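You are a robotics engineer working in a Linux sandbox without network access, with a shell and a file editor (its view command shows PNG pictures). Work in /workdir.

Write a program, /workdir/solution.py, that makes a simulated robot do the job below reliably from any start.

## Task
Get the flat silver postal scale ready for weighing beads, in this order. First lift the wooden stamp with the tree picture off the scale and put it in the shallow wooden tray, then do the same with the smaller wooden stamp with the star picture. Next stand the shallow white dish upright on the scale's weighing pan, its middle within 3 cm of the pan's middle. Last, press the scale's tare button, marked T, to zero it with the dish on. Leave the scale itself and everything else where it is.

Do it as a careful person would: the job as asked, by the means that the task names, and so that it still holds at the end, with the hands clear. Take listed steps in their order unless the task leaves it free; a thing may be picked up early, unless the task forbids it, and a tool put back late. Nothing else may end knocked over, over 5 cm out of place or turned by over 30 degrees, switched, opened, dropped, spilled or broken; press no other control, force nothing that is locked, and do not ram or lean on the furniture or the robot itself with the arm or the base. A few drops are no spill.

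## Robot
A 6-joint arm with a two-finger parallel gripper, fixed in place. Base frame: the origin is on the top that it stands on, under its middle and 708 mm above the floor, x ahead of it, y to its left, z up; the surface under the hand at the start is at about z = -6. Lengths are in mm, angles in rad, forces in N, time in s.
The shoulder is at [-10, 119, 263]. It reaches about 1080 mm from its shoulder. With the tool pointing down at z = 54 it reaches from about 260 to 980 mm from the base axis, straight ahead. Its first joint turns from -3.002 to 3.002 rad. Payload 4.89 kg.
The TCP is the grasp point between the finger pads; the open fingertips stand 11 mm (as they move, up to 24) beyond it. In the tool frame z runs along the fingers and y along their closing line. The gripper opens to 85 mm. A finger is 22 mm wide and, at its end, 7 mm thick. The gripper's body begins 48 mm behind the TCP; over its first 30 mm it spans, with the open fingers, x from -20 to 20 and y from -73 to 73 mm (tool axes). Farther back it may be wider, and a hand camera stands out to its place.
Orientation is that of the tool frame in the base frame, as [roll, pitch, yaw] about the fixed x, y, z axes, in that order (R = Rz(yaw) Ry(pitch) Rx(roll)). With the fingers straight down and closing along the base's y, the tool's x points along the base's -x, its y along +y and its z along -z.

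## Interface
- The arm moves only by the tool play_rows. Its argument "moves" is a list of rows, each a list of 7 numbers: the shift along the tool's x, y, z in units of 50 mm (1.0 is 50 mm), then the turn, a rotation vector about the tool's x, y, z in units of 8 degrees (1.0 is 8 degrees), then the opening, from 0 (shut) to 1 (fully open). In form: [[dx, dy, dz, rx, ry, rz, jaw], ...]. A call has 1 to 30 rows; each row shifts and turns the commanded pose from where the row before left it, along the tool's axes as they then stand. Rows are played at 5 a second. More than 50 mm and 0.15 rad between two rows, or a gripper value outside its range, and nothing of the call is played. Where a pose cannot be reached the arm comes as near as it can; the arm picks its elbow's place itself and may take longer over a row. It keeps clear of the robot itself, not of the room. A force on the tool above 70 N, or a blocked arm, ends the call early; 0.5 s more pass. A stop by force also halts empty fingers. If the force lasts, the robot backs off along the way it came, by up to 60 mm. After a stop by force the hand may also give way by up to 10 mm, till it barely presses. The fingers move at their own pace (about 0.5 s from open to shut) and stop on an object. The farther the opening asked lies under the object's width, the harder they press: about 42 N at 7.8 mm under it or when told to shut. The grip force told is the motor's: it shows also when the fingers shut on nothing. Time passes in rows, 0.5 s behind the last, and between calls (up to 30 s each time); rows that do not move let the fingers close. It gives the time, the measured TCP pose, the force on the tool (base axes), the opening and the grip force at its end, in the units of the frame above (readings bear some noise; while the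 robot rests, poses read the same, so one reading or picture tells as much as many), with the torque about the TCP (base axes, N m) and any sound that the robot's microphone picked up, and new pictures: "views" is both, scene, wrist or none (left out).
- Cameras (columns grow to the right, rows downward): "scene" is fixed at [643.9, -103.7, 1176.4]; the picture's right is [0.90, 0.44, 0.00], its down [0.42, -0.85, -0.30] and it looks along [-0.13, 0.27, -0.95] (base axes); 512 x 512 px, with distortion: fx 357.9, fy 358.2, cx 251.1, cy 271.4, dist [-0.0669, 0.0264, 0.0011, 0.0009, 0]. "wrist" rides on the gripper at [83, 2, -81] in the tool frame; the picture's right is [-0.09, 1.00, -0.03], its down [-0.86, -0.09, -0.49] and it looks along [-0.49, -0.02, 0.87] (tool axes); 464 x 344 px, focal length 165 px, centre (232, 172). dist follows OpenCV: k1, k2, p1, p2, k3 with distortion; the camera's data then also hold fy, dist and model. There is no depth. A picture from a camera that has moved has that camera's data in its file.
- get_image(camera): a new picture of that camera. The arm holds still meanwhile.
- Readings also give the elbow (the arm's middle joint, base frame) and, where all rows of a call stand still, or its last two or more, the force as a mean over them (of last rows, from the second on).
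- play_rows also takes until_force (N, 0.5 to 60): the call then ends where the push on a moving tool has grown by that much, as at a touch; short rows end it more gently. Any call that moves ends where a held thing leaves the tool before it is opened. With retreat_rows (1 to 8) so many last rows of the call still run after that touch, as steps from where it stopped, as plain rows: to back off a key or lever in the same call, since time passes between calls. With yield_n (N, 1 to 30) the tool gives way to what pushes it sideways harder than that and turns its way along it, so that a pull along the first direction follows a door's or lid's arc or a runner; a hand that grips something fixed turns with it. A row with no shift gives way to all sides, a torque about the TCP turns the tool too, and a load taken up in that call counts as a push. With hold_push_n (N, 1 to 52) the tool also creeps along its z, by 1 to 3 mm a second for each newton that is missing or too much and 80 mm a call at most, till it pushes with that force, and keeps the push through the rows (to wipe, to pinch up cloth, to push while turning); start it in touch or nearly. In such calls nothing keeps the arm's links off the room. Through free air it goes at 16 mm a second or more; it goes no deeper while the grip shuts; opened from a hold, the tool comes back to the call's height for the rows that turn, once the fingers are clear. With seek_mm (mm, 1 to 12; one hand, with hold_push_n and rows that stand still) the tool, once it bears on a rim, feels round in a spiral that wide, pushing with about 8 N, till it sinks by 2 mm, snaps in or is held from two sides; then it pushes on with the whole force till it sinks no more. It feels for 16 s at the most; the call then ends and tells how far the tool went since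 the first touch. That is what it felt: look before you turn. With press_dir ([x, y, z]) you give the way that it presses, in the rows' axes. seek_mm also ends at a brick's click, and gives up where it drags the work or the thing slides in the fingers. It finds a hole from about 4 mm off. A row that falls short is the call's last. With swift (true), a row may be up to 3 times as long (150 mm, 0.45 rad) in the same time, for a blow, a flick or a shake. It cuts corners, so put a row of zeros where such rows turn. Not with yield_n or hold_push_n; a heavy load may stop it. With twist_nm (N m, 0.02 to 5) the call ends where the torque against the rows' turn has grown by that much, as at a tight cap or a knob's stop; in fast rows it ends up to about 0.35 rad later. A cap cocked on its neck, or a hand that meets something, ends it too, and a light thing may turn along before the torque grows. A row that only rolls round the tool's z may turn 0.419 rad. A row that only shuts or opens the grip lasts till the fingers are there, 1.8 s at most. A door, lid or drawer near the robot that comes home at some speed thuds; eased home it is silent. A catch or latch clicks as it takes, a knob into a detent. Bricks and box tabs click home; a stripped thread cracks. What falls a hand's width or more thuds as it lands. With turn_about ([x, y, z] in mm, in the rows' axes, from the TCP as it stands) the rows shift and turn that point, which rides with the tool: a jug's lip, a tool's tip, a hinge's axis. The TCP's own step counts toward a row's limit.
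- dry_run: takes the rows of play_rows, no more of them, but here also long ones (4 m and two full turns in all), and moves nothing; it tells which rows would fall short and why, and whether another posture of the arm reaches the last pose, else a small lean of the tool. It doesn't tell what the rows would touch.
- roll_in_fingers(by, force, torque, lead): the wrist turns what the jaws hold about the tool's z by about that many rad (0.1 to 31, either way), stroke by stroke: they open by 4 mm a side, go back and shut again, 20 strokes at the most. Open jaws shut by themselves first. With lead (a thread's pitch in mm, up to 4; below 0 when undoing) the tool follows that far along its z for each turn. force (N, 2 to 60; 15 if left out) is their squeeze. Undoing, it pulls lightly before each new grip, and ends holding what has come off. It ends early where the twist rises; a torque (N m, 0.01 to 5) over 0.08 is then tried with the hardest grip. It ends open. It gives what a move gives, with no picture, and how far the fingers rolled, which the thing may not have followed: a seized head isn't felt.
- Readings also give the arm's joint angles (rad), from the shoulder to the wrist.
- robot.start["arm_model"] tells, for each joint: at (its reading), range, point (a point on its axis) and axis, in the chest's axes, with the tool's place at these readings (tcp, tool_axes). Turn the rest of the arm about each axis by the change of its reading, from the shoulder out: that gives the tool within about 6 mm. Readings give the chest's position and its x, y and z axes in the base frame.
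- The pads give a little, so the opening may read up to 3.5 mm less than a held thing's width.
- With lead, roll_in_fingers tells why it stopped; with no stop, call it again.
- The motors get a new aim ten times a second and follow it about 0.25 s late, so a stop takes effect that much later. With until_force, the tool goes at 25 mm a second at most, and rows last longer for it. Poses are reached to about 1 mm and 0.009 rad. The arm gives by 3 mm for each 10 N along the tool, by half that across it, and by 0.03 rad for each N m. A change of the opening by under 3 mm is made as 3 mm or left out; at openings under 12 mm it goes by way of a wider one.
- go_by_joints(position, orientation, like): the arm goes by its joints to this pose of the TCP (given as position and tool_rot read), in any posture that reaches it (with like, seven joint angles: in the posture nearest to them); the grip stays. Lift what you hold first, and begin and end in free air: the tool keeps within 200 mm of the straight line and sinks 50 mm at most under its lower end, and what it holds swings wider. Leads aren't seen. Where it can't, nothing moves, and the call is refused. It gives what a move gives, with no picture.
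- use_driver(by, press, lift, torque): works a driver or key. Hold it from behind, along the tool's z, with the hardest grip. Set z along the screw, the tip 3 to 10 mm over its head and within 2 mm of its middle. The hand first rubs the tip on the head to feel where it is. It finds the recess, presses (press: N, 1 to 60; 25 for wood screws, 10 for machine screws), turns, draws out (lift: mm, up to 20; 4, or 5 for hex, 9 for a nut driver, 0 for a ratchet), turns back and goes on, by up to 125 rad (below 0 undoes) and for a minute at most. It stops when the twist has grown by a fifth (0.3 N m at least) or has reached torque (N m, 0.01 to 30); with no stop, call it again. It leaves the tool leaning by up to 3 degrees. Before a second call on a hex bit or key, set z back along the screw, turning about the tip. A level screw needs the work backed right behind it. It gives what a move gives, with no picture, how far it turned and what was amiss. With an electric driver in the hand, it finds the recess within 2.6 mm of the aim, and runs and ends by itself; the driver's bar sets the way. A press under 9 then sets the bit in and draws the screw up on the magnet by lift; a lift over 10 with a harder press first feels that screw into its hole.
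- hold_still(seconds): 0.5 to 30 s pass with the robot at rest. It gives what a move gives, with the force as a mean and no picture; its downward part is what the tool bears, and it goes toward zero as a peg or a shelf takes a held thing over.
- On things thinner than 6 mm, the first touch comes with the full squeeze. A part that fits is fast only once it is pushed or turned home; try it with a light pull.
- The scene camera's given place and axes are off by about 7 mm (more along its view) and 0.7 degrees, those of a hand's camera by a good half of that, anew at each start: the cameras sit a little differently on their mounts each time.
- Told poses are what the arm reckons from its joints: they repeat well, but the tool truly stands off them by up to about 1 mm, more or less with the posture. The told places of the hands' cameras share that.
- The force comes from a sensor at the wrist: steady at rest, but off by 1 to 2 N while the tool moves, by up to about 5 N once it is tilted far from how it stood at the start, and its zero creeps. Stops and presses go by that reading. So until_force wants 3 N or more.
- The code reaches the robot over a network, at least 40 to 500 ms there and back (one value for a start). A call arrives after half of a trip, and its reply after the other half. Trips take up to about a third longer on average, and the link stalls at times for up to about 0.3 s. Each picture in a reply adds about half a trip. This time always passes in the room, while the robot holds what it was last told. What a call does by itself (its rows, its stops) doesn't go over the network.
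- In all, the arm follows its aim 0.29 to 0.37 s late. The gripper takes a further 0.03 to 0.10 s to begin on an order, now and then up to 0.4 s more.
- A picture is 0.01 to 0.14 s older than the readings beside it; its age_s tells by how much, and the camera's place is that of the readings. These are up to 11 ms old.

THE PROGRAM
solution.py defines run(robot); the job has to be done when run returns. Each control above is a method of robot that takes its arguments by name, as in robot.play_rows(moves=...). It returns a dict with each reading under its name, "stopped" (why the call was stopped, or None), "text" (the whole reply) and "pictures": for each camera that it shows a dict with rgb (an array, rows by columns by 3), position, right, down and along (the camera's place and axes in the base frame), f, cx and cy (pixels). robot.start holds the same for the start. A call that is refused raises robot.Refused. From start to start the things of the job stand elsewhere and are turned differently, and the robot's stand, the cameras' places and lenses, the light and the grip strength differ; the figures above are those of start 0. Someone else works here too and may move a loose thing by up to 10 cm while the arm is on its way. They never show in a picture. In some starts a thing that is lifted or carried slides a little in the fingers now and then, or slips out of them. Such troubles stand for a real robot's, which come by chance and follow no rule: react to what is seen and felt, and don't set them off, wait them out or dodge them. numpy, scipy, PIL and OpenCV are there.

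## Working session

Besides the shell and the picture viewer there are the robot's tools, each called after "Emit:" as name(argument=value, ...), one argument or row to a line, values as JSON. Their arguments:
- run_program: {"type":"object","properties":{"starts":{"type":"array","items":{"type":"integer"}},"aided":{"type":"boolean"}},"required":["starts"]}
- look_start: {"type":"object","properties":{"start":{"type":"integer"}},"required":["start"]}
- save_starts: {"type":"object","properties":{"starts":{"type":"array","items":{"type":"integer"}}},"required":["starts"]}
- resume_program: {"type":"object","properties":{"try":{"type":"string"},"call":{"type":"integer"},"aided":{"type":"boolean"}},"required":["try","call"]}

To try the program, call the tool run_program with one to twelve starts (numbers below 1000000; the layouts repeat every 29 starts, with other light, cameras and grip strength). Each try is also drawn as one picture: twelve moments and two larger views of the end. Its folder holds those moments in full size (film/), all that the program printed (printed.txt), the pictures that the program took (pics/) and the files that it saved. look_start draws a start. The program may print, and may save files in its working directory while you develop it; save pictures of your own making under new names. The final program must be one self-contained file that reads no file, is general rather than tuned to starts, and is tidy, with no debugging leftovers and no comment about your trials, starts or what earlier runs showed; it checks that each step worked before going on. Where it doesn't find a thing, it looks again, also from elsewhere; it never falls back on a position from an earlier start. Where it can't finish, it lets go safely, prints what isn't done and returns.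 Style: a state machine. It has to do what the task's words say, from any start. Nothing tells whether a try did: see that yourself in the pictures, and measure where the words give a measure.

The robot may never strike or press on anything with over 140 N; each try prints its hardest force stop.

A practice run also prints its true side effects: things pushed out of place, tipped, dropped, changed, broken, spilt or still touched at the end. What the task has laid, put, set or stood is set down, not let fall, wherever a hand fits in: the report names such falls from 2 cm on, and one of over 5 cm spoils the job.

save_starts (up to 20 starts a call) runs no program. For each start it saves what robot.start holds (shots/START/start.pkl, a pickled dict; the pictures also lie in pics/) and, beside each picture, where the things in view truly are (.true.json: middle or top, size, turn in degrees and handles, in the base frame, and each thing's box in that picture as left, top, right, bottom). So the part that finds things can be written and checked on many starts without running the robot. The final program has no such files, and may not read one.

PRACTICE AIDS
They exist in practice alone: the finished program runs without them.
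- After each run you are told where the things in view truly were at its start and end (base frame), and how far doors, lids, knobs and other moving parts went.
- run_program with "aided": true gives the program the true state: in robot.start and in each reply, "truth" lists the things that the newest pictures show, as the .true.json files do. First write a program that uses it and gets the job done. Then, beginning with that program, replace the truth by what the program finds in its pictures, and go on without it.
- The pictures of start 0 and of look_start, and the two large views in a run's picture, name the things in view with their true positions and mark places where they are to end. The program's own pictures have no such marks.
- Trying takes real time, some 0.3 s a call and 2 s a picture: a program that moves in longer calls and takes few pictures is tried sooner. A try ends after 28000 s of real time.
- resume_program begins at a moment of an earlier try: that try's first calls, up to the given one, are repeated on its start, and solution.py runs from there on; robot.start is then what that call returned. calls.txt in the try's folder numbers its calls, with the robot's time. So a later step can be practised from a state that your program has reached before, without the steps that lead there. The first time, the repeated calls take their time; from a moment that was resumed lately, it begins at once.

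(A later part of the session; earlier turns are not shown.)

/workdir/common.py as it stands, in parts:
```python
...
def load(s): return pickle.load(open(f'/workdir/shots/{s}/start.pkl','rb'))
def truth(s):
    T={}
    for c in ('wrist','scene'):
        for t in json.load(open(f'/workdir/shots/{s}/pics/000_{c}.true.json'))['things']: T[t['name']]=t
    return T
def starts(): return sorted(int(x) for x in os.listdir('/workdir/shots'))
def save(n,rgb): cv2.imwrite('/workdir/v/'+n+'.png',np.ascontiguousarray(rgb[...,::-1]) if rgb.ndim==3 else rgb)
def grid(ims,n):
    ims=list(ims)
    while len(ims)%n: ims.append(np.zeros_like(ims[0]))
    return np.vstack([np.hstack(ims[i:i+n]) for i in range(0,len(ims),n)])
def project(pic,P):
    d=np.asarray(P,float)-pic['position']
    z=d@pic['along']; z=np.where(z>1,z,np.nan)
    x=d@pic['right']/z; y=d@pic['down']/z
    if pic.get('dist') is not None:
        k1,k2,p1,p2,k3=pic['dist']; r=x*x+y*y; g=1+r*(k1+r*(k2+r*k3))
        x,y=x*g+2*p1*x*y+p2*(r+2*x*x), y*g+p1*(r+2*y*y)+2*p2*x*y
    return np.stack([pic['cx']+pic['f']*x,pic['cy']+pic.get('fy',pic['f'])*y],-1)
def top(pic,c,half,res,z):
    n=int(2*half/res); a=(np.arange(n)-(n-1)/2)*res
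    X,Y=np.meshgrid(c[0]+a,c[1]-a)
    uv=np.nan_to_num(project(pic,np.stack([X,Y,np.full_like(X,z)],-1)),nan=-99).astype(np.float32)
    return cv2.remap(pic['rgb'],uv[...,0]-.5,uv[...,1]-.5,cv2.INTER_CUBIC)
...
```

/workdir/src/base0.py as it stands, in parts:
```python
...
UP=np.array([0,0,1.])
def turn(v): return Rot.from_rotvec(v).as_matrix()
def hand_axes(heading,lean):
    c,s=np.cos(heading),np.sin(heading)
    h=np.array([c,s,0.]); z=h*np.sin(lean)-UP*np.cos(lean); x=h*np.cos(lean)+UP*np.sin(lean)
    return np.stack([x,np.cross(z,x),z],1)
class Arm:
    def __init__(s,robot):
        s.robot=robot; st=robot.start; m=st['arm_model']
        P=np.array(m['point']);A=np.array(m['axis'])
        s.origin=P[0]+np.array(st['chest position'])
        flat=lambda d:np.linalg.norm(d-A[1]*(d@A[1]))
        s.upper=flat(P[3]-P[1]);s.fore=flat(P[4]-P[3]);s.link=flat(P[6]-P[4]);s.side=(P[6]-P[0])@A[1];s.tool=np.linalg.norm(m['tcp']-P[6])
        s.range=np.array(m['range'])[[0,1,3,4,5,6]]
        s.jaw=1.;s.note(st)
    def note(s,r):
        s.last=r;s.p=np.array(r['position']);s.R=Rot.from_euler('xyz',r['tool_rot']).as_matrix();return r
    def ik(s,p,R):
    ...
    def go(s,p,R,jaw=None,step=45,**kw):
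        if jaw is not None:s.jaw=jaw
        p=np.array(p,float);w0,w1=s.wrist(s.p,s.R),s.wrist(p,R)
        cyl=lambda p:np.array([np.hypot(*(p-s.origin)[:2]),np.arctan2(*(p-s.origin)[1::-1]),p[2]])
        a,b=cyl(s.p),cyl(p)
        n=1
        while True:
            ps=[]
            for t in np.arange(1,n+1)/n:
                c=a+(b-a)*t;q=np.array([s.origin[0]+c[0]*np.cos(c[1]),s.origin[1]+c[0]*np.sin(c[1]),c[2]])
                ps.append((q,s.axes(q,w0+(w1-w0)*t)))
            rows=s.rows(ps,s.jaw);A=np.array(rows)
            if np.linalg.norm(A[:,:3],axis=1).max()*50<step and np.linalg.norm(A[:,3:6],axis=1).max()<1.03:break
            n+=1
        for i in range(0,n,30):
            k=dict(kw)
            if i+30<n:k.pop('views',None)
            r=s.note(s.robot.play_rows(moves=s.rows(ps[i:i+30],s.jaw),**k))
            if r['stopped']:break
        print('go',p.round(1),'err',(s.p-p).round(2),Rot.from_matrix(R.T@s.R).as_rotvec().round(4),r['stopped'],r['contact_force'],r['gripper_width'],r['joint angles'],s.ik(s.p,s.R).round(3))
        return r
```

View /workdir/v/a.png

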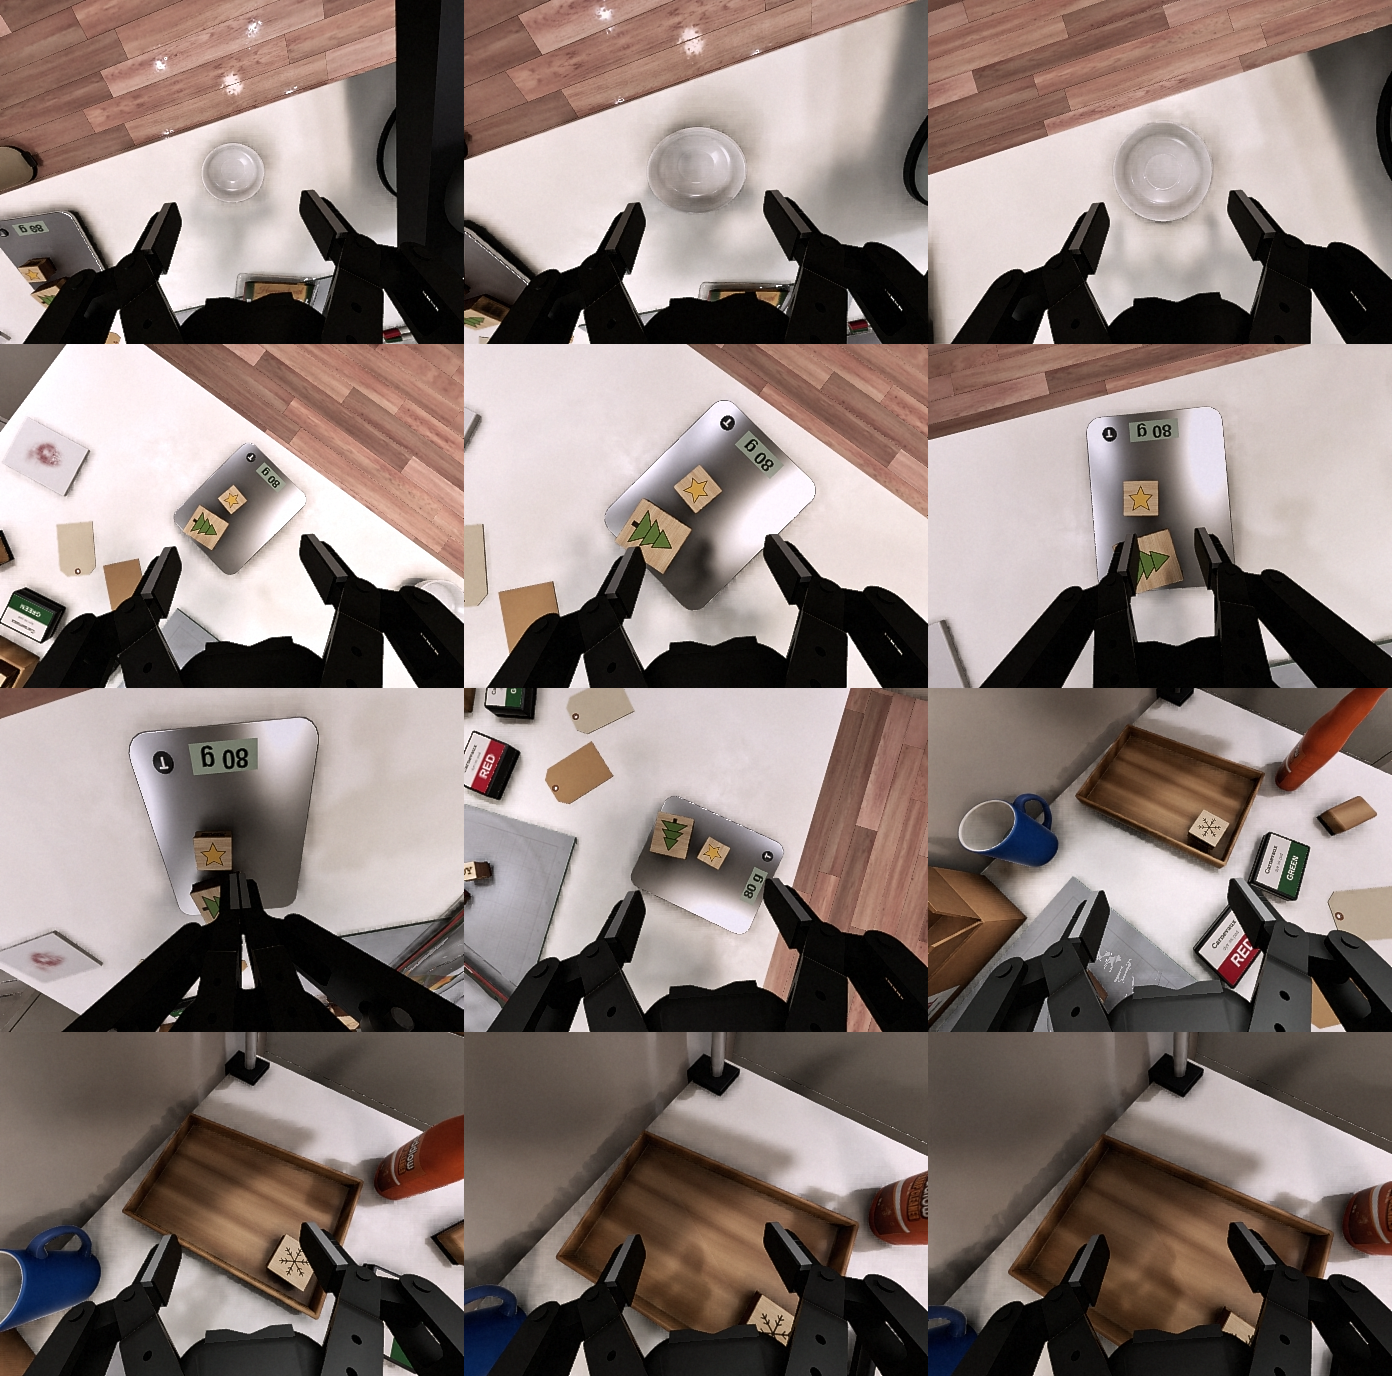

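View /workdir/runs/003_start0/film.png

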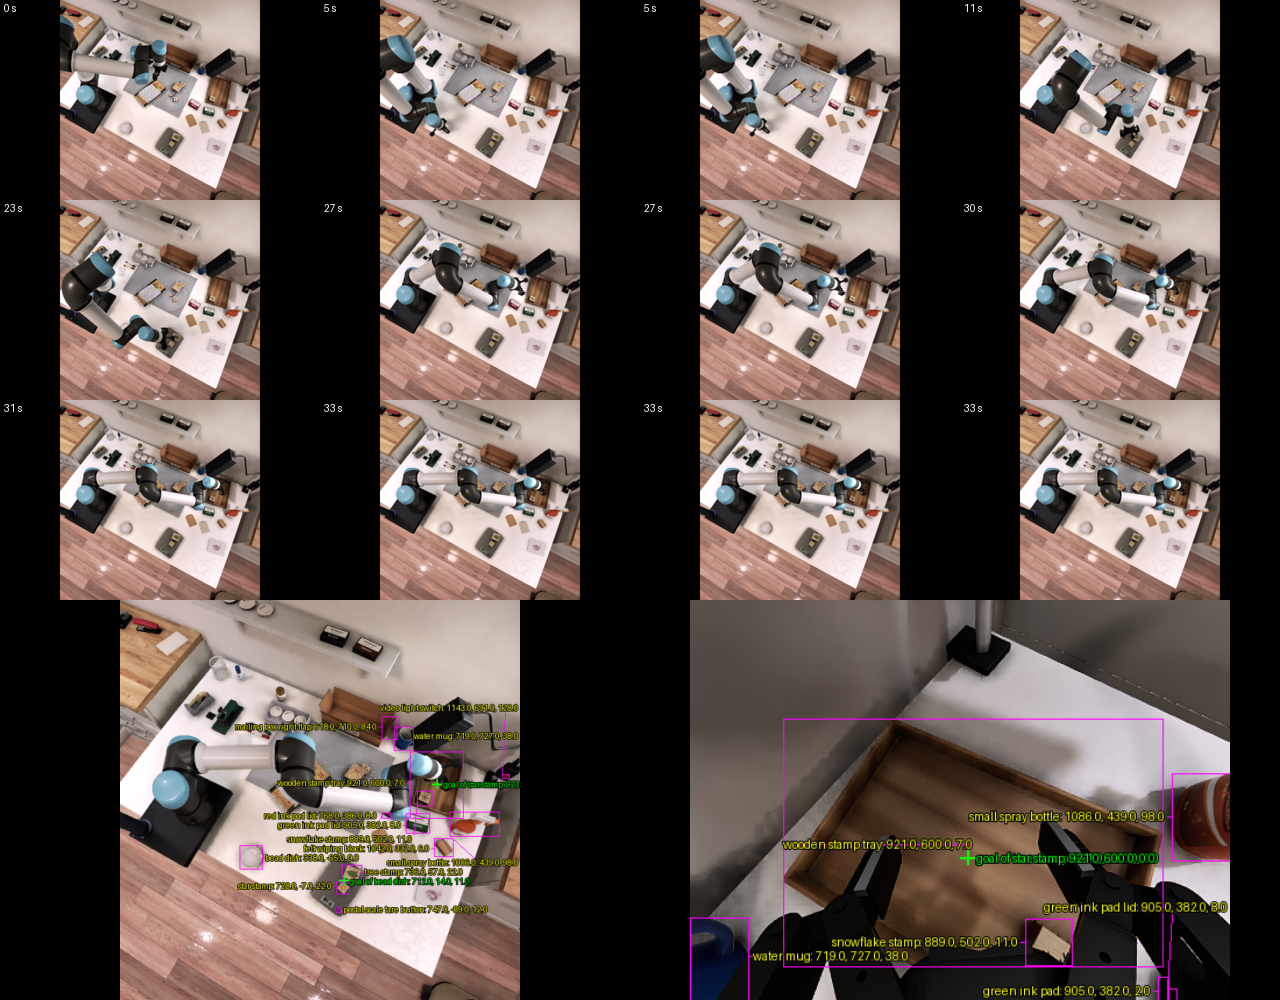

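```bash
cd /workdir; python3 -c "
from common import *
ims=[]
for s in (20,21,1,0,29,32):
    T=truth(s);d=load(s);c=np.array([150,0,0])
    im=top(d['pictures']['scene'],c,400,2,100).copy()
    px=lambda p:(int(round(200+(p[0]-c[0])/2)),int(round(200-(p[1]-c[1])/2)))
    for x in range(-200,600,100):
        for y in range(-400,401,100): cv2.circle(im,px((x,y)),2 if x==y==0 else 1,(255,0,0),-1)
    ims.append(im)
save('a',grid(ims,3))
L=pickle.load(open('runs/003_start0/log.pkl','rb'))
z=lambda im,x,y:cv2.resize(im[y-60:y+60,x-60:x+60],None,fx=3.3333,fy=3.3333,interpolation=cv2.INTER_CUBIC)
ims+= [z(L[1]['pictures']['wrist']['rgb'],232,172),z(L[2]['pictures']['wrist']['rgb'],232,172),(255*(z(L[0]['pictures']['wrist']['rgb'],404,172)/255)**.5).astype(np.uint8)]
save('a',grid(ims,3))
"
```

```text
(no output)
```

View /workdir/v/a.png

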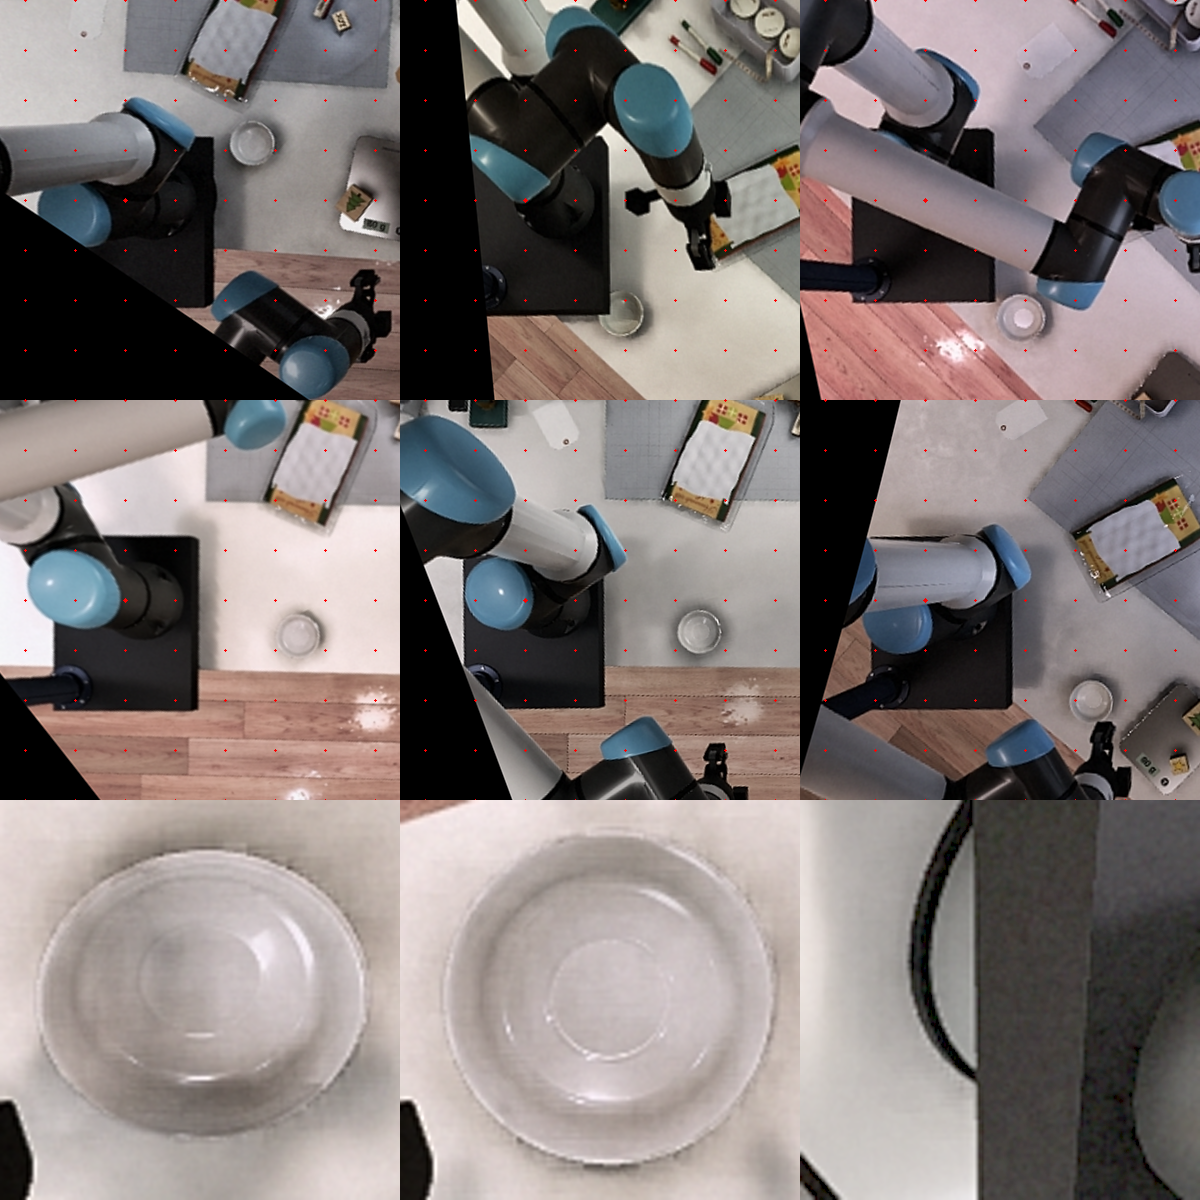

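Emit:
save_starts(
  starts=[58,87,116,145,174,61,90,119,148,177,47,76,105,134,163,50,79,108,137,49],
)

```text
shots/58: start.pkl, pics/000_scene.true.json, pics/000_wrist.true.json
shots/87: start.pkl, pics/000_scene.true.json, pics/000_wrist.true.json
shots/116: start.pkl, pics/000_scene.true.json, pics/000_wrist.true.json
shots/145: start.pkl, pics/000_scene.true.json, pics/000_wrist.true.json
shots/174: start.pkl, pics/000_scene.true.json, pics/000_wrist.true.json
shots/61: start.pkl, pics/000_scene.true.json, pics/000_wrist.true.json
shots/90: start.pkl, pics/000_scene.true.json, pics/000_wrist.true.json
shots/119: start.pkl, pics/000_scene.true.json, pics/000_wrist.true.json
shots/148: start.pkl, pics/000_scene.true.json, pics/000_wrist.true.json
shots/177: start.pkl, pics/000_scene.true.json, pics/000_wrist.true.json
shots/47: start.pkl, pics/000_scene.true.json, pics/000_wrist.true.json
shots/76: start.pkl, pics/000_scene.true.json, pics/000_wrist.true.json
shots/105: start.pkl, pics/000_scene.true.json, pics/000_wrist.true.json
shots/134: start.pkl, pics/000_scene.true.json, pics/000_wrist.true.json
shots/163: start.pkl, pics/000_scene.true.json, pics/000_wrist.true.json
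shots/50: start.pkl, pics/000_scene.true.json, pics/000_wrist.true.json
shots/79: start.pkl, pics/000_scene.true.json, pics/000_wrist.true.json
shots/108: start.pkl, pics/000_scene.true.json, pics/000_wrist.true.json
shots/137: start.pkl, pics/000_scene.true.json, pics/000_wrist.true.json
shots/49: start.pkl, pics/000_scene.true.json, pics/000_wrist.true.json
```

```bash
cd /workdir; python3 -c "
from common import *
ims=[]
for l in (0,3,18,21):
    S=[s for s in starts() if s%29==l];tr=np.array(truth(l)['wooden stamp tray']['top'])
    az=np.arctan2(tr[1],tr[0]-60);u=np.array([np.cos(az),np.sin(az),0]);v=np.array([-u[1],u[0],0])
    r,t,z=np.meshgrid(np.arange(500,1300,5),np.arange(-300,400,5),np.arange(200,700,5),indexing='ij')
    P=np.array([60,0,0])+r[...,None]*u+t[...,None]*v+z[...,None]*np.array([0,0,1])
    ok=np.ones(r.shape,bool);n=np.zeros(r.shape)
    for s in S:
        p=load(s)['pictures']['scene'];g=p['rgb'].astype(float);m=(g.max(2)<45)|((g[...,2]>g[...,0]*1.1)&(g.max(2)<110))
        m=cv2.dilate(m.astype(np.uint8),np.ones((5,5)))>0
        uv=np.nan_to_num(project(p,P),nan=-1).astype(int);ins=((uv>=0)&(uv<512)).all(-1);uv=uv.clip(0,511)
        ok&=m[uv[...,1],uv[...,0]]|~ins;n+=ins
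    ok&=n>=len(S)-1
    print(l,S,'zmin',z[ok].min(),'rmin',r[ok].min(),'lat',t[ok].min(),t[ok].max())
    ims.append(cv2.resize(np.vstack([ok.any(1).T[::-1]*200+30,ok.any(2).T[::-1]*255]).astype(np.uint8),None,fx=2,fy=2,interpolation=0))
save('a',grid(ims,4))
"
```

```text
0 [0, 29, 58, 87, 116, 145, 174] zmin 200 rmin 665 lat -120 395
3 [3, 32, 61, 90, 119, 148, 177] zmin 200 rmin 715 lat -80 210
18 [18, 47, 76, 105, 134, 163] zmin 200 rmin 765 lat -180 385
21 [21, 50, 79, 108, 137] zmin 200 rmin 690 lat -110 235
```

View /workdir/v/a.png

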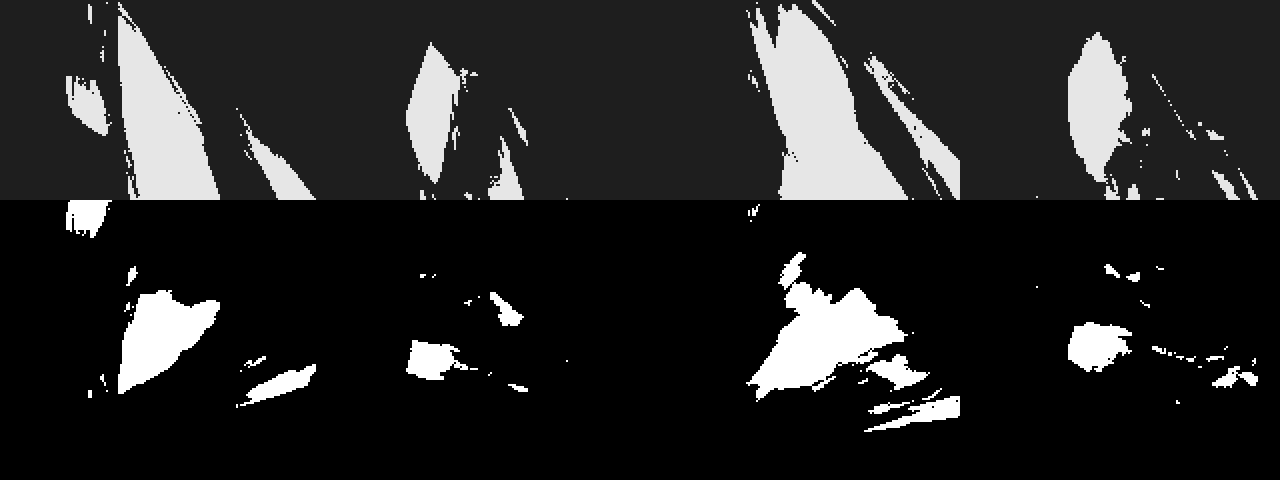

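```bash
cd /workdir; python3 - <<'E'
s=open('src/base0.py').read()
s=s.replace("s.link=flat(P[6]-P[4]);s.side=(P[6]-P[0])@A[1];s.tool=np.linalg.norm(m['tcp']-P[6])","W=P[6]+A[6]*((P[5]-P[6])@A[6]);s.link=flat(W-P[4]);s.side=(W-P[0])@A[1];s.tool=np.linalg.norm(m['tcp']-W)")
s=s.replace("def hand_axes(heading,lean):","def hand_axes(heading,lean,roll=0):").replace("return np.stack([x,np.cross(z,x),z],1)","return np.stack([x,np.cross(z,x),z],1)@turn([roll,0,0])")
s=s[:s.index("        print('go'")]+"""        print('go',p.round(1),(s.p-p).round(1),r['stopped'],r['contact_force'],r['gripper_width'],r['gripper_force'],np.abs(np.delete(r['joint angles'],2)-s.ik(s.p,s.R)).max().round(3))
        return r
"""
open('src/base0.py','w').write(s)
E
cat > src/ex2.py <<'E'
def run(robot):
    a=Arm(robot);T={t['name']:t for t in robot.start['truth']};rad=np.radians
    log=[]
    def snap(n=None):
        r=robot.get_image(camera='wrist');log.append(r)
        print([{k:v for k,v in t.items() if k!='box'} for t in r['truth'] if t['name']==n])
    pan=np.array(T['postal scale pan']['top']);dish=np.array(T['bead dish']['centre']);tray=np.array(T['wooden stamp tray']['top'])
    az=lambda c:np.arctan2(c[1],c[0]-60);U=lambda h:np.array([np.cos(h),np.sin(h),0])
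    O=np.array([60,0,0.])
    a.go(O+U(az(tray)-.6)*600+UP*250,hand_axes(az(tray)+.3,rad(110)));snap()
    print(log[0].keys())
    a.go(O+U(az(tray)-.6)*600+UP*120,hand_axes(az(tray)+.3,rad(100)));snap()
    a.go(O+U(az(tray)-.6)*600+UP*200,hand_axes(az(tray)+.3,rad(30)))
    for i in range(4): print(a.note(robot.play_rows(moves=[[0,0,0,0,0,0,1]]))['position'],a.last['tool_rot'])
    for i in range(4): print(a.note(robot.play_rows(moves=[[0,.9,0,0,0,0,1],[0,-.9,0,0,0,0,1]]))['position'],a.last['tool_rot'])
    # stamps
    for k,n in enumerate(['tree stamp','star stamp']):
        t=T[n];c=np.array(t['centre']);h=rad(t['yaw'])+np.pi/2;w,l=t['size'][:2]
        R=hand_axes(h,rad(42));tip=np.sqrt(57.5**2-(w/2-5.5)**2)-33
        F=c-U(h)*(l/2-10);F[2]=t['foot_top_z'][0]+4
        p=F-R@[-11,0,tip]
        a.go(p+UP*50,R,jaw=(w+16)/85);a.go(p,R,step=15);snap(n);a.go(p,R,jaw=0);snap(n)
        a.go(p+UP*60,R);snap(n)
        R=hand_axes(az(tray)+.1,rad(42));q=tray+U(az(tray)+1.57)*(-35+70*k)-U(az(tray))*30*k;q[2]=p[2]-11
        a.go(q+UP*60-U(az(tray))*200,R);a.go(q+UP*60,R);a.go(q+UP*8,R,step=15);r=a.go(q-UP*8,R,step=2,until_force=4);print(r['text'][:200]);snap(n)
        a.go(a.p,R,jaw=(w+8)/85);a.go(q+UP*60,R);snap(n);a.go(q+UP*80-U(az(tray))*200,R)
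    h=az(dish)+np.pi/2
    R=hand_axes(h,rad(-20));a.go(dish-U(h)*75+UP*100,R,jaw=1)
    a.go(dish+U(h)*65+UP*110,hand_axes(h,rad(-10)),jaw=1);a.go(dish+U(h)*65+UP*35,hand_axes(h,rad(-25)),jaw=1);snap('bead dish')
    a.go(dish+U(h)*65+UP*110,hand_axes(h,0))
    R=hand_axes(h,0,rad(30));side=hand_axes(h,0)[:,1];print(side,R[:,2])
    G=dish+side*36;G[2]=T['bead dish']['foot_top_z'][1]-16
    p=G-R[:,2]*24
    a.go(p-R[:,2]*50,R,jaw=.3);snap();a.go(p,R,step=10);snap('bead dish');a.go(p,R,jaw=0);snap('bead dish');a.go(p+UP*50,R);snap('bead dish')
    q=p+pan-dish;q[2]=p[2]+17
    a.go(q+UP*30,R);a.go(q-UP*10,R,step=2,until_force=4);snap('bead dish');a.go(a.p,R,jaw=.3);a.go(a.p-R[:,2]*50,R);snap('bead dish')
    b=np.array(T['postal scale tare button']['handles'][0]);R=hand_axes(rad(T['postal scale pan']['yaw'])+np.pi/2,rad(20))
    p=b-R@[-11,0,24];a.go(a.p+UP*30,a.R)
    a.go(p+UP*60,R,jaw=0);snap();a.go(p+UP*6,R)
    r=a.go(p-UP*8,R,step=1,until_force=3);print(r['text']);snap('postal scale tare button')
    for i in range(3):
        r=a.go(a.p-UP*1,R,step=2);snap('postal scale tare button');print([x for x in r['text'].split('\n') if 'sound' in x])
    a.go(p+UP*60,R);snap()
    pickle.dump(log,open('log.pkl','wb'))
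E
cat src/base0.py src/ex2.py > solution.py
```

```text
(no output)
```

Emit:
run_program(
  starts=[3],
  aided=true,
)

```text
start 3: the program ran to its end; ended at 104 s after 79 calls; force stops 0; side effects: stamp tree was dragged, not carried; picture: runs/005_start3/film.png
truly, at the start (base frame, mm): tree stamp middle [536.0, -258.0, 22.0], turned -49.0 degrees; wooden stamp tray top [977.0, 56.0, 0.0], turned -134.0 degrees; star stamp middle [490.0, -359.0, 22.0], turned -76.0 degrees; bead dish middle [301.0, -227.0, 9.0], turned -24.0 degrees; postal scale pan top [490.0, -299.0, 11.0], turned -45.0 degrees; postal scale tare button middle [457.0, -403.0, 12.0], slid to -0.0 (shut 0.0, open 2.0); postal scale middle [478.0, -311.0, 2.0], turned -45.0 degrees
truly, at the end (base frame, mm): wooden stamp tray top [977.0, 56.0, 0.0], turned -134.0 degrees; star stamp middle [960.0, 92.0, 11.0], turned -81.0 degrees; bead dish middle [493.0, -302.0, 47.0], turned -25.0 degrees; postal scale pan top [490.0, -299.0, 11.0], turned -45.0 degrees; postal scale tare button middle [457.0, -403.0, 12.0], slid to -0.0 (shut 0.0, open 2.0); postal scale middle [478.0, -311.0, 2.0], turned -45.0 degrees; brown chipboard tag middle [675.0, -173.0, -5.0], turned -59.0 degrees; ink mixing tile middle [813.0, -364.0, -3.0], turned -73.0 degrees; cream chipboard tag middle [783.0, -199.0, -5.0], turned -78.0 degrees; red ink pad lid middle [760.0, -88.0, 8.0], turned -55.0 degrees; red ink pad middle [760.0, -88.0, 1.0], turned -55.0 degrees; joy stamp middle [602.0, 16.0, 11.0], turned -102.0 degrees
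truly, parts that move: postal scale tare button slides from 0 (shut) to 2 (open) mm: -0 at the start, -0 to 1.9 on the way, -0 at the end; small spray bottle trigger turns from 0 (shut) to 20 (open) degrees: -0 at the start, -0 to -0 on the way, -0 at the end; mailing box right flap turns from 0 (shut) to 106 (open) degrees: 106 at the start, 106 to 106 on the way, 106 at the end
': -24.0, 'tilt': 7, 'foot_top_z': [28.0, 72.0]}]
go [ 524.7 -333.    63.5] [-0.1  0.1  0. ] None [-1.0, 1.1, -0.9] 25.8 0.1 0.001
go [ 542.8 -350.   106.8] [ 0.4 -0.2 -0.3] None [-1.4, 1.0, -1.2] 25.8 0.0 0.001
[{'name': 'bead dish', 'centre': [493.0, -302.0, 47.0], 'size': [93.0, 90.0, 29.0], 'yaw': -25.0, 'tilt': 0, 'foot_top_z': [33.0, 62.0]}]
go [ 543.2 -350.2  136.5] [-0.2  0.   0.3] None [-1.0, 1.0, -1.0] 25.8 0.0 0.002
go [ 458.5 -401.5   99.3] [ 0.7  0.3 -0.2] None [-0.7, 0.7, -0.9] 0.0 56.8 0.003
[]
go [ 458.5 -401.5   45.3] [ 0.2 -0.6  0.5] None [-1.0, 0.2, -0.5] 0.0 56.4 0.002
go [ 458.5 -401.5   31.3] [-0.  -0.8  7. ] stopped in row 11: the force on the tool changed by as much as was asked; the commanded pose now lies on the row's line, as far along as the tool got [-0.8, 1.1, 1.7] 0.0 60.5 0.003
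t: 97.8
position: [458.5, -402.3, 38.3]
tool_rot: [3.137, -0.351, 0.789]
contact_force: [-0.8, 1.1, 1.7]
moment: [-0.03, -0.18, -0.03]
gripper_width: 0.0
gripper_force: 60.5
joint angles: [-1.173, 0.618, 0.0, 1.957, 2.442, 1.244, 1.159]
elbow: [161.9, -223.9, 608.9]
joints allow a turn about the tool's z of: [1.745, -4.189]
chest position: [-0.0, 0.2, 262.9]
chest axes: [[1.0, 0.0, 0.0], [0.0, 1.0, 0.0], [0.0, 0.0, 1.0]]
heard: click
stopped in row 11: the force on the tool changed by as much as was asked; the commanded pose now lies on the row's line, as far along as the tool got
[{'name': 'postal scale tare button', 'centre': [457.0, -403.0, 11.0], 'handles': [[457.0, -403.0, 12.0]], 'moves': 'slides', 'axis': [0.0, 0.0, -1.0], 'now': 0.8, 'shut_open': [0.0, 2.0]}]
go [ 458.5 -402.3   37.3] [-0.1  0.   0.6] None [0.6, -0.3, 2.4] 0.0 60.9 0.003
[{'name': 'postal scale tare button', 'centre': [457.0, -403.0, 11.0], 'handles': [[457.0, -403.0, 12.0]], 'moves': 'slides', 'axis': [0.0, 0.0, -1.0], 'now': 1.2, 'shut_open': [0.0, 2.0]}]
[]
go [ 458.4 -402.3   36.9] [-0.2  0.   0.3] None [-1.3, -2.1, 2.9] 0.0 60.7 0.002
[{'name': 'postal scale tare button', 'centre': [457.0, -403.0, 10.0], 'handles': [[457.0, -403.0, 11.0]], 'moves': 'slides', 'axis': [0.0, 0.0, -1.0], 'now': 1.8, 'shut_open': [0.0, 2.0]}]
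[]
go [ 458.2 -402.3   36.2] [0.  0.  0.9] None [-0.5, 1.1, 5.3] 0.0 60.9 0.002
[{'name': 'postal scale tare button', 'centre': [457.0, -403.0, 10.0], 'handles': [[457.0, -403.0, 11.0]], 'moves': 'slides', 'axis': [0.0, 0.0, -1.0], 'now': 1.9, 'shut_open': [0.0, 2.0]}]
[]
go [ 458.5 -401.5   99.3] [-0.1  0.6 -2.9] None [-0.6, 0.6, -0.8] 0.0 57.1 0.001
[]
```

```bash
cd /workdir; cut -c1-210 runs/005_start3/printed.txt | head -95 | grep -v '^\[\]' | sed "s/'name'://;s/'size': \[[^]]*\],//"; python3 -c "
from common import *
L=pickle.load(open('runs/005_start3/log.pkl','rb'));print(len(L))
save('a',grid([L[i]['pictures']['wrist']['rgb'] for i in (0,1,2,4,5,6,8,10,11,12,14,16,17,18,-1)],3))
"
```

```text
go [ 574.9 -308.   250. ] [-114.8 -130.3   21.9] None [0.0, 0.0, -0.8] 85.3 0.0 0.001
dict_keys(['stopped', 'text', 'taken', 'truth', 'pictures'])
go [ 574.9 -308.   120. ] [-114.2 -131.3  151.8] None [-0.3, -0.1, -0.5] 85.3 0.1 0.002
go [ 574.9 -308.   200. ] [-0.5 -0.3 -0.3] None [-0.7, 0.1, -0.5] 85.3 0.0 0.002
[574.3, -308.4, 200.0] [3.138, -0.531, 0.361]
[574.3, -308.5, 200.0] [3.138, -0.531, 0.361]
[574.3, -308.5, 200.0] [3.138, -0.529, 0.361]
[574.3, -308.5, 200.0] [3.138, -0.531, 0.361]
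[574.6, -308.9, 199.6] [3.137, -0.531, 0.359]
[574.5, -308.6, 199.7] [3.137, -0.531, 0.361]
[574.7, -308.7, 199.5] [3.137, -0.531, 0.361]
[574.2, -308.4, 199.4] [3.137, -0.531, 0.361]
go [ 517.1 -274.4   87.6] [0.  0.3 1.1] None [-1.1, 0.3, -1.0] 69.4 0.0 0.003
go [ 517.1 -274.4   37.6] [ 0.6 -1.  12. ] None [0.4, 4.9, 39.8] 70.4 9.6 0.002
[{ 'tree stamp', 'centre': [478.0, -267.0, 22.0],  'yaw': -50.0, 'tilt': 0, 'foot_top_z': [11.0, 33.0]}]
go [ 517.1 -274.4   37.6] [ 0.4 -2.1 -1. ] None [-0.9, 2.8, 34.0] 31.6 55.2 0.002
[{ 'tree stamp', 'centre': [485.0, -299.0, 31.0],  'yaw': -85.0, 'tilt': 22, 'foot_top_z': [10.0, 53.0]}]
go [ 517.1 -274.4   97.6] [ -1.6   2.1 -11.3] None [-0.7, 0.9, -1.3] 31.6 54.8 0.001
[{ 'tree stamp', 'centre': [483.0, -297.0, 22.0],  'yaw': -86.0, 'tilt': 0, 'foot_top_z': [11.0, 33.0]}]
go [779.5   8.9  86.6] [ 0.   0.7 -0.4] None [-0.7, 0.2, -0.5] 31.6 55.0 0.001
go [979.1  21.1  86.6] [-0.5  0.3 -0.2] None [-0.9, 0.0, -0.8] 31.6 55.2 0.001
go [979.1  21.1  34.6] [0.1 0.1 0.4] None [-1.0, 0.1, -0.3] 31.6 55.4 0.001
go [979.1  21.1  18.6] [0.1 0.6 6.1] stopped in row 9: the force on the tool changed by as much as was asked; the commanded pose now lies on the row's line, as far along as the tool got [0.0, 0.5, 0.3] 31.6 54.
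t: 38.6
position: [979.2, 21.7, 24.7]
tool_rot: [3.14, -0.735, 0.162]
contact_force: [0.0, 0.5, 0.3]
moment: [-0.03, -0.12, 0.0]
gripper_width: 31.6
gripper_force: 54.7
joint angles: [-0.183, 1.197, 0
[{ 'tree stamp', 'centre': [483.0, -297.0, 22.0],  'yaw': -86.0, 'tilt': 0, 'foot_top_z': [11.0, 33.0]}]
go [979.2  21.7  24.7] [ 0.   0.  -0.1] None [-0.4, 0.4, -0.1] 61.9 0.2 0.001
go [979.1  21.1  86.6] [ 0.1 -0.5 -0. ] None [-0.5, 0.4, -1.0] 61.5 0.2 0.001
[{ 'tree stamp', 'centre': [483.0, -297.0, 22.0],  'yaw': -86.0, 'tilt': 0, 'foot_top_z': [11.0, 33.0]}]
go [779.5   8.9 106.6] [ 0.4 -0.4 -0.6] None [-0.6, 0.2, -0.7] 61.5 0.0 0.003
go [ 475.6 -362.6   89.6] [-1.8  1.6  1.1] None [-0.8, 0.2, -0.5] 51.7 0.0 0.002
go [ 475.6 -362.6   39.6] [ 0.1 -0.  -0. ] None [-0.7, 0.8, -0.2] 51.7 0.1 0.003
[{ 'star stamp', 'centre': [490.0, -359.0, 22.0],  'yaw': -76.0, 'tilt': 0, 'foot_top_z': [11.0, 33.0]}]
go [ 475.6 -362.6   39.6] [ 0.1 -0.   0.3] None [-0.8, 0.5, -0.1] 35.4 70.9 0.001
[{ 'star stamp', 'centre': [491.0, -359.0, 22.0],  'yaw': -76.0, 'tilt': 0, 'foot_top_z': [11.0, 33.0]}]
go [ 475.6 -362.6   99.6] [ 0.  -0.5 -0.1] None [-0.8, 0.4, -1.2] 35.4 70.2 0.002
[{ 'star stamp', 'centre': [490.0, -359.0, 81.0],  'yaw': -76.0, 'tilt': 0, 'foot_top_z': [70.0, 93.0]}]
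go [745.3  76.9  88.6] [ 1.2 -0.5  1.2] None [-0.2, -0.1, -0.9] 35.4 70.6 0.002
go [945.   89.1  88.6] [-0.2 -0.6 -0. ] None [-0.7, 0.3, -1.1] 35.4 70.6 0.001
go [945.   89.1  36.6] [ 0.5  0.2 -0.1] None [-0.3, 0.6, -0.4] 35.4 71.3 0.002
go [945.   89.1  20.6] [-0.2  0.3  8.3] stopped in row 7: the force on the tool changed by as much as was asked; the commanded pose now lies on the row's line, as far along as the tool got [-0.8, 0.4, 0.1] 35.4
t: 61.3
position: [944.8, 89.4, 28.9]
tool_rot: [-3.14, -0.736, 0.166]
contact_force: [-0.8, 0.4, 0.1]
moment: [0.0, -0.19, -0.01]
gripper_width: 35.4
gripper_force: 70.7
joint angles: [-0.099, 1.138,
[{ 'star stamp', 'centre': [960.0, 92.0, 11.0],  'yaw': -81.0, 'tilt': 0, 'foot_top_z': [0.0, 22.0]}]
go [944.8  89.4  28.9] [-0.1  0.2 -0.4] None [-0.4, 0.3, -0.4] 43.5 0.1 0.002
go [945.   89.1  88.6] [ 0.3 -0.1 -0. ] None [-0.3, 0.1, -0.5] 43.5 0.0 0.002
[{ 'star stamp', 'centre': [960.0, 92.0, 11.0],  'yaw': -81.0, 'tilt': 0, 'foot_top_z': [0.0, 22.0]}]
go [745.3  76.9 108.6] [-0.3 -0.8 -0.1] None [-0.3, 0.2, -0.9] 43.5 0.0 0.002
go [ 249.6 -281.6  109. ] [-1.2  2.   2.2] None [0.7, -0.4, -0.1] 84.7 0.0 0.001
go [ 345.6 -179.7  119. ] [ 0.3 -0.1 -0.1] None [0.2, 0.0, -0.2] 84.7 0.1 0.002
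go [ 345.6 -179.7   44. ] [-0.2  0.4  0.3] None [0.1, -0.4, 0.2] 84.7 0.0 0.002
[{ 'bead dish', 'centre': [301.0, -227.0, 9.0],  'yaw': -24.0, 'tilt': 0, 'foot_top_z': [-6.0, 23.0]}]
go [ 345.6 -179.7  119. ] [ 0.2 -0.1 -0.3] None [-0.2, 0.6, -0.8] 84.7 0.0 0.003
[ 0.72793391 -0.6856473   0.        ] [-0.36396696  0.34282365 -0.8660254 ]
go [ 354.1 -277.1   71.1] [-1.2 -0.  -0.4] None [-1.5, 1.3, -1.1] 25.5 0.1 0.001
go [ 335.9 -259.9   27.8] [0.4 0.  0. ] None [-1.3, 1.4, -0.2] 25.5 0.1 0.001
[{ 'bead dish', 'centre': [301.0, -227.0, 9.0],  'yaw': -24.0, 'tilt': 0, 'foot_top_z': [-6.0, 23.0]}]
go [ 335.9 -259.9   27.8] [ 0.3  0.1 -0.3] None [-1.1, 1.1, -0.3] 6.1 69.8 0.001
[{ 'bead dish', 'centre': [301.0, -227.0, 14.0],  'yaw': -24.0, 'tilt': 7, 'foot_top_z': [-8.0, 36.0]}]
go [ 335.9 -259.9   77.8] [-0.   0.5  0.2] None [-0.9, 0.8, -2.5] 6.1 69.3 0.001
[{ 'bead dish', 'centre': [301.0, -227.0, 64.0],  'yaw': -24.0, 'tilt': 7, 'foot_top_z': [42.0, 86.0]}]
go [ 524.9 -331.9   74.8] [-0.4 -1.4 -0.4] None [-1.2, 1.2, -1.6] 6.1 69.9 0.001
go [ 524.9 -331.9   34.8] [-0.2 -1.1 28.7] stopped in row 8: the force on the tool changed by as much as was asked; the commanded pose now lies on the row's line, as far along as the tool got [-1.6, 1.1, 0.2] 6
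[{ 'bead dish', 'centre': [490.0, -300.0, 50.0],  'yaw': -24.0, 'tilt': 7, 'foot_top_z': [28.0, 72.0]}]
go [ 524.7 -333.    63.5] [-0.1  0.1  0. ] None [-1.0, 1.1, -0.9] 25.8 0.1 0.001
go [ 542.8 -350.   106.8] [ 0.4 -0.2 -0.3] None [-1.4, 1.0, -1.2] 25.8 0.0 0.001
[{ 'bead dish', 'centre': [493.0, -302.0, 47.0],  'yaw': -25.0, 'tilt': 0, 'foot_top_z': [33.0, 62.0]}]
go [ 543.2 -350.2  136.5] [-0.2  0.   0.3] None [-1.0, 1.0, -1.0] 25.8 0.0 0.002
go [ 458.5 -401.5   99.3] [ 0.7  0.3 -0.2] None [-0.7, 0.7, -0.9] 0.0 56.8 0.003
go [ 458.5 -401.5   45.3] [ 0.2 -0.6  0.5] None [-1.0, 0.2, -0.5] 0.0 56.4 0.002
go [ 458.5 -401.5   31.3] [-0.  -0.8  7. ] stopped in row 11: the force on the tool changed by as much as was asked; the commanded pose now lies on the row's line, as far along as the tool got [-0.8, 1.1, 1.7] 
t: 97.8
position: [458.5, -402.3, 38.3]
tool_rot: [3.137, -0.351, 0.789]
contact_force: [-0.8, 1.1, 1.7]
moment: [-0.03, -0.18, -0.03]
gripper_width: 0.0
gripper_force: 60.5
joint angles: [-1.173, 0.618, 0.0, 1.957, 2.442, 1.244, 1.159]
25
```

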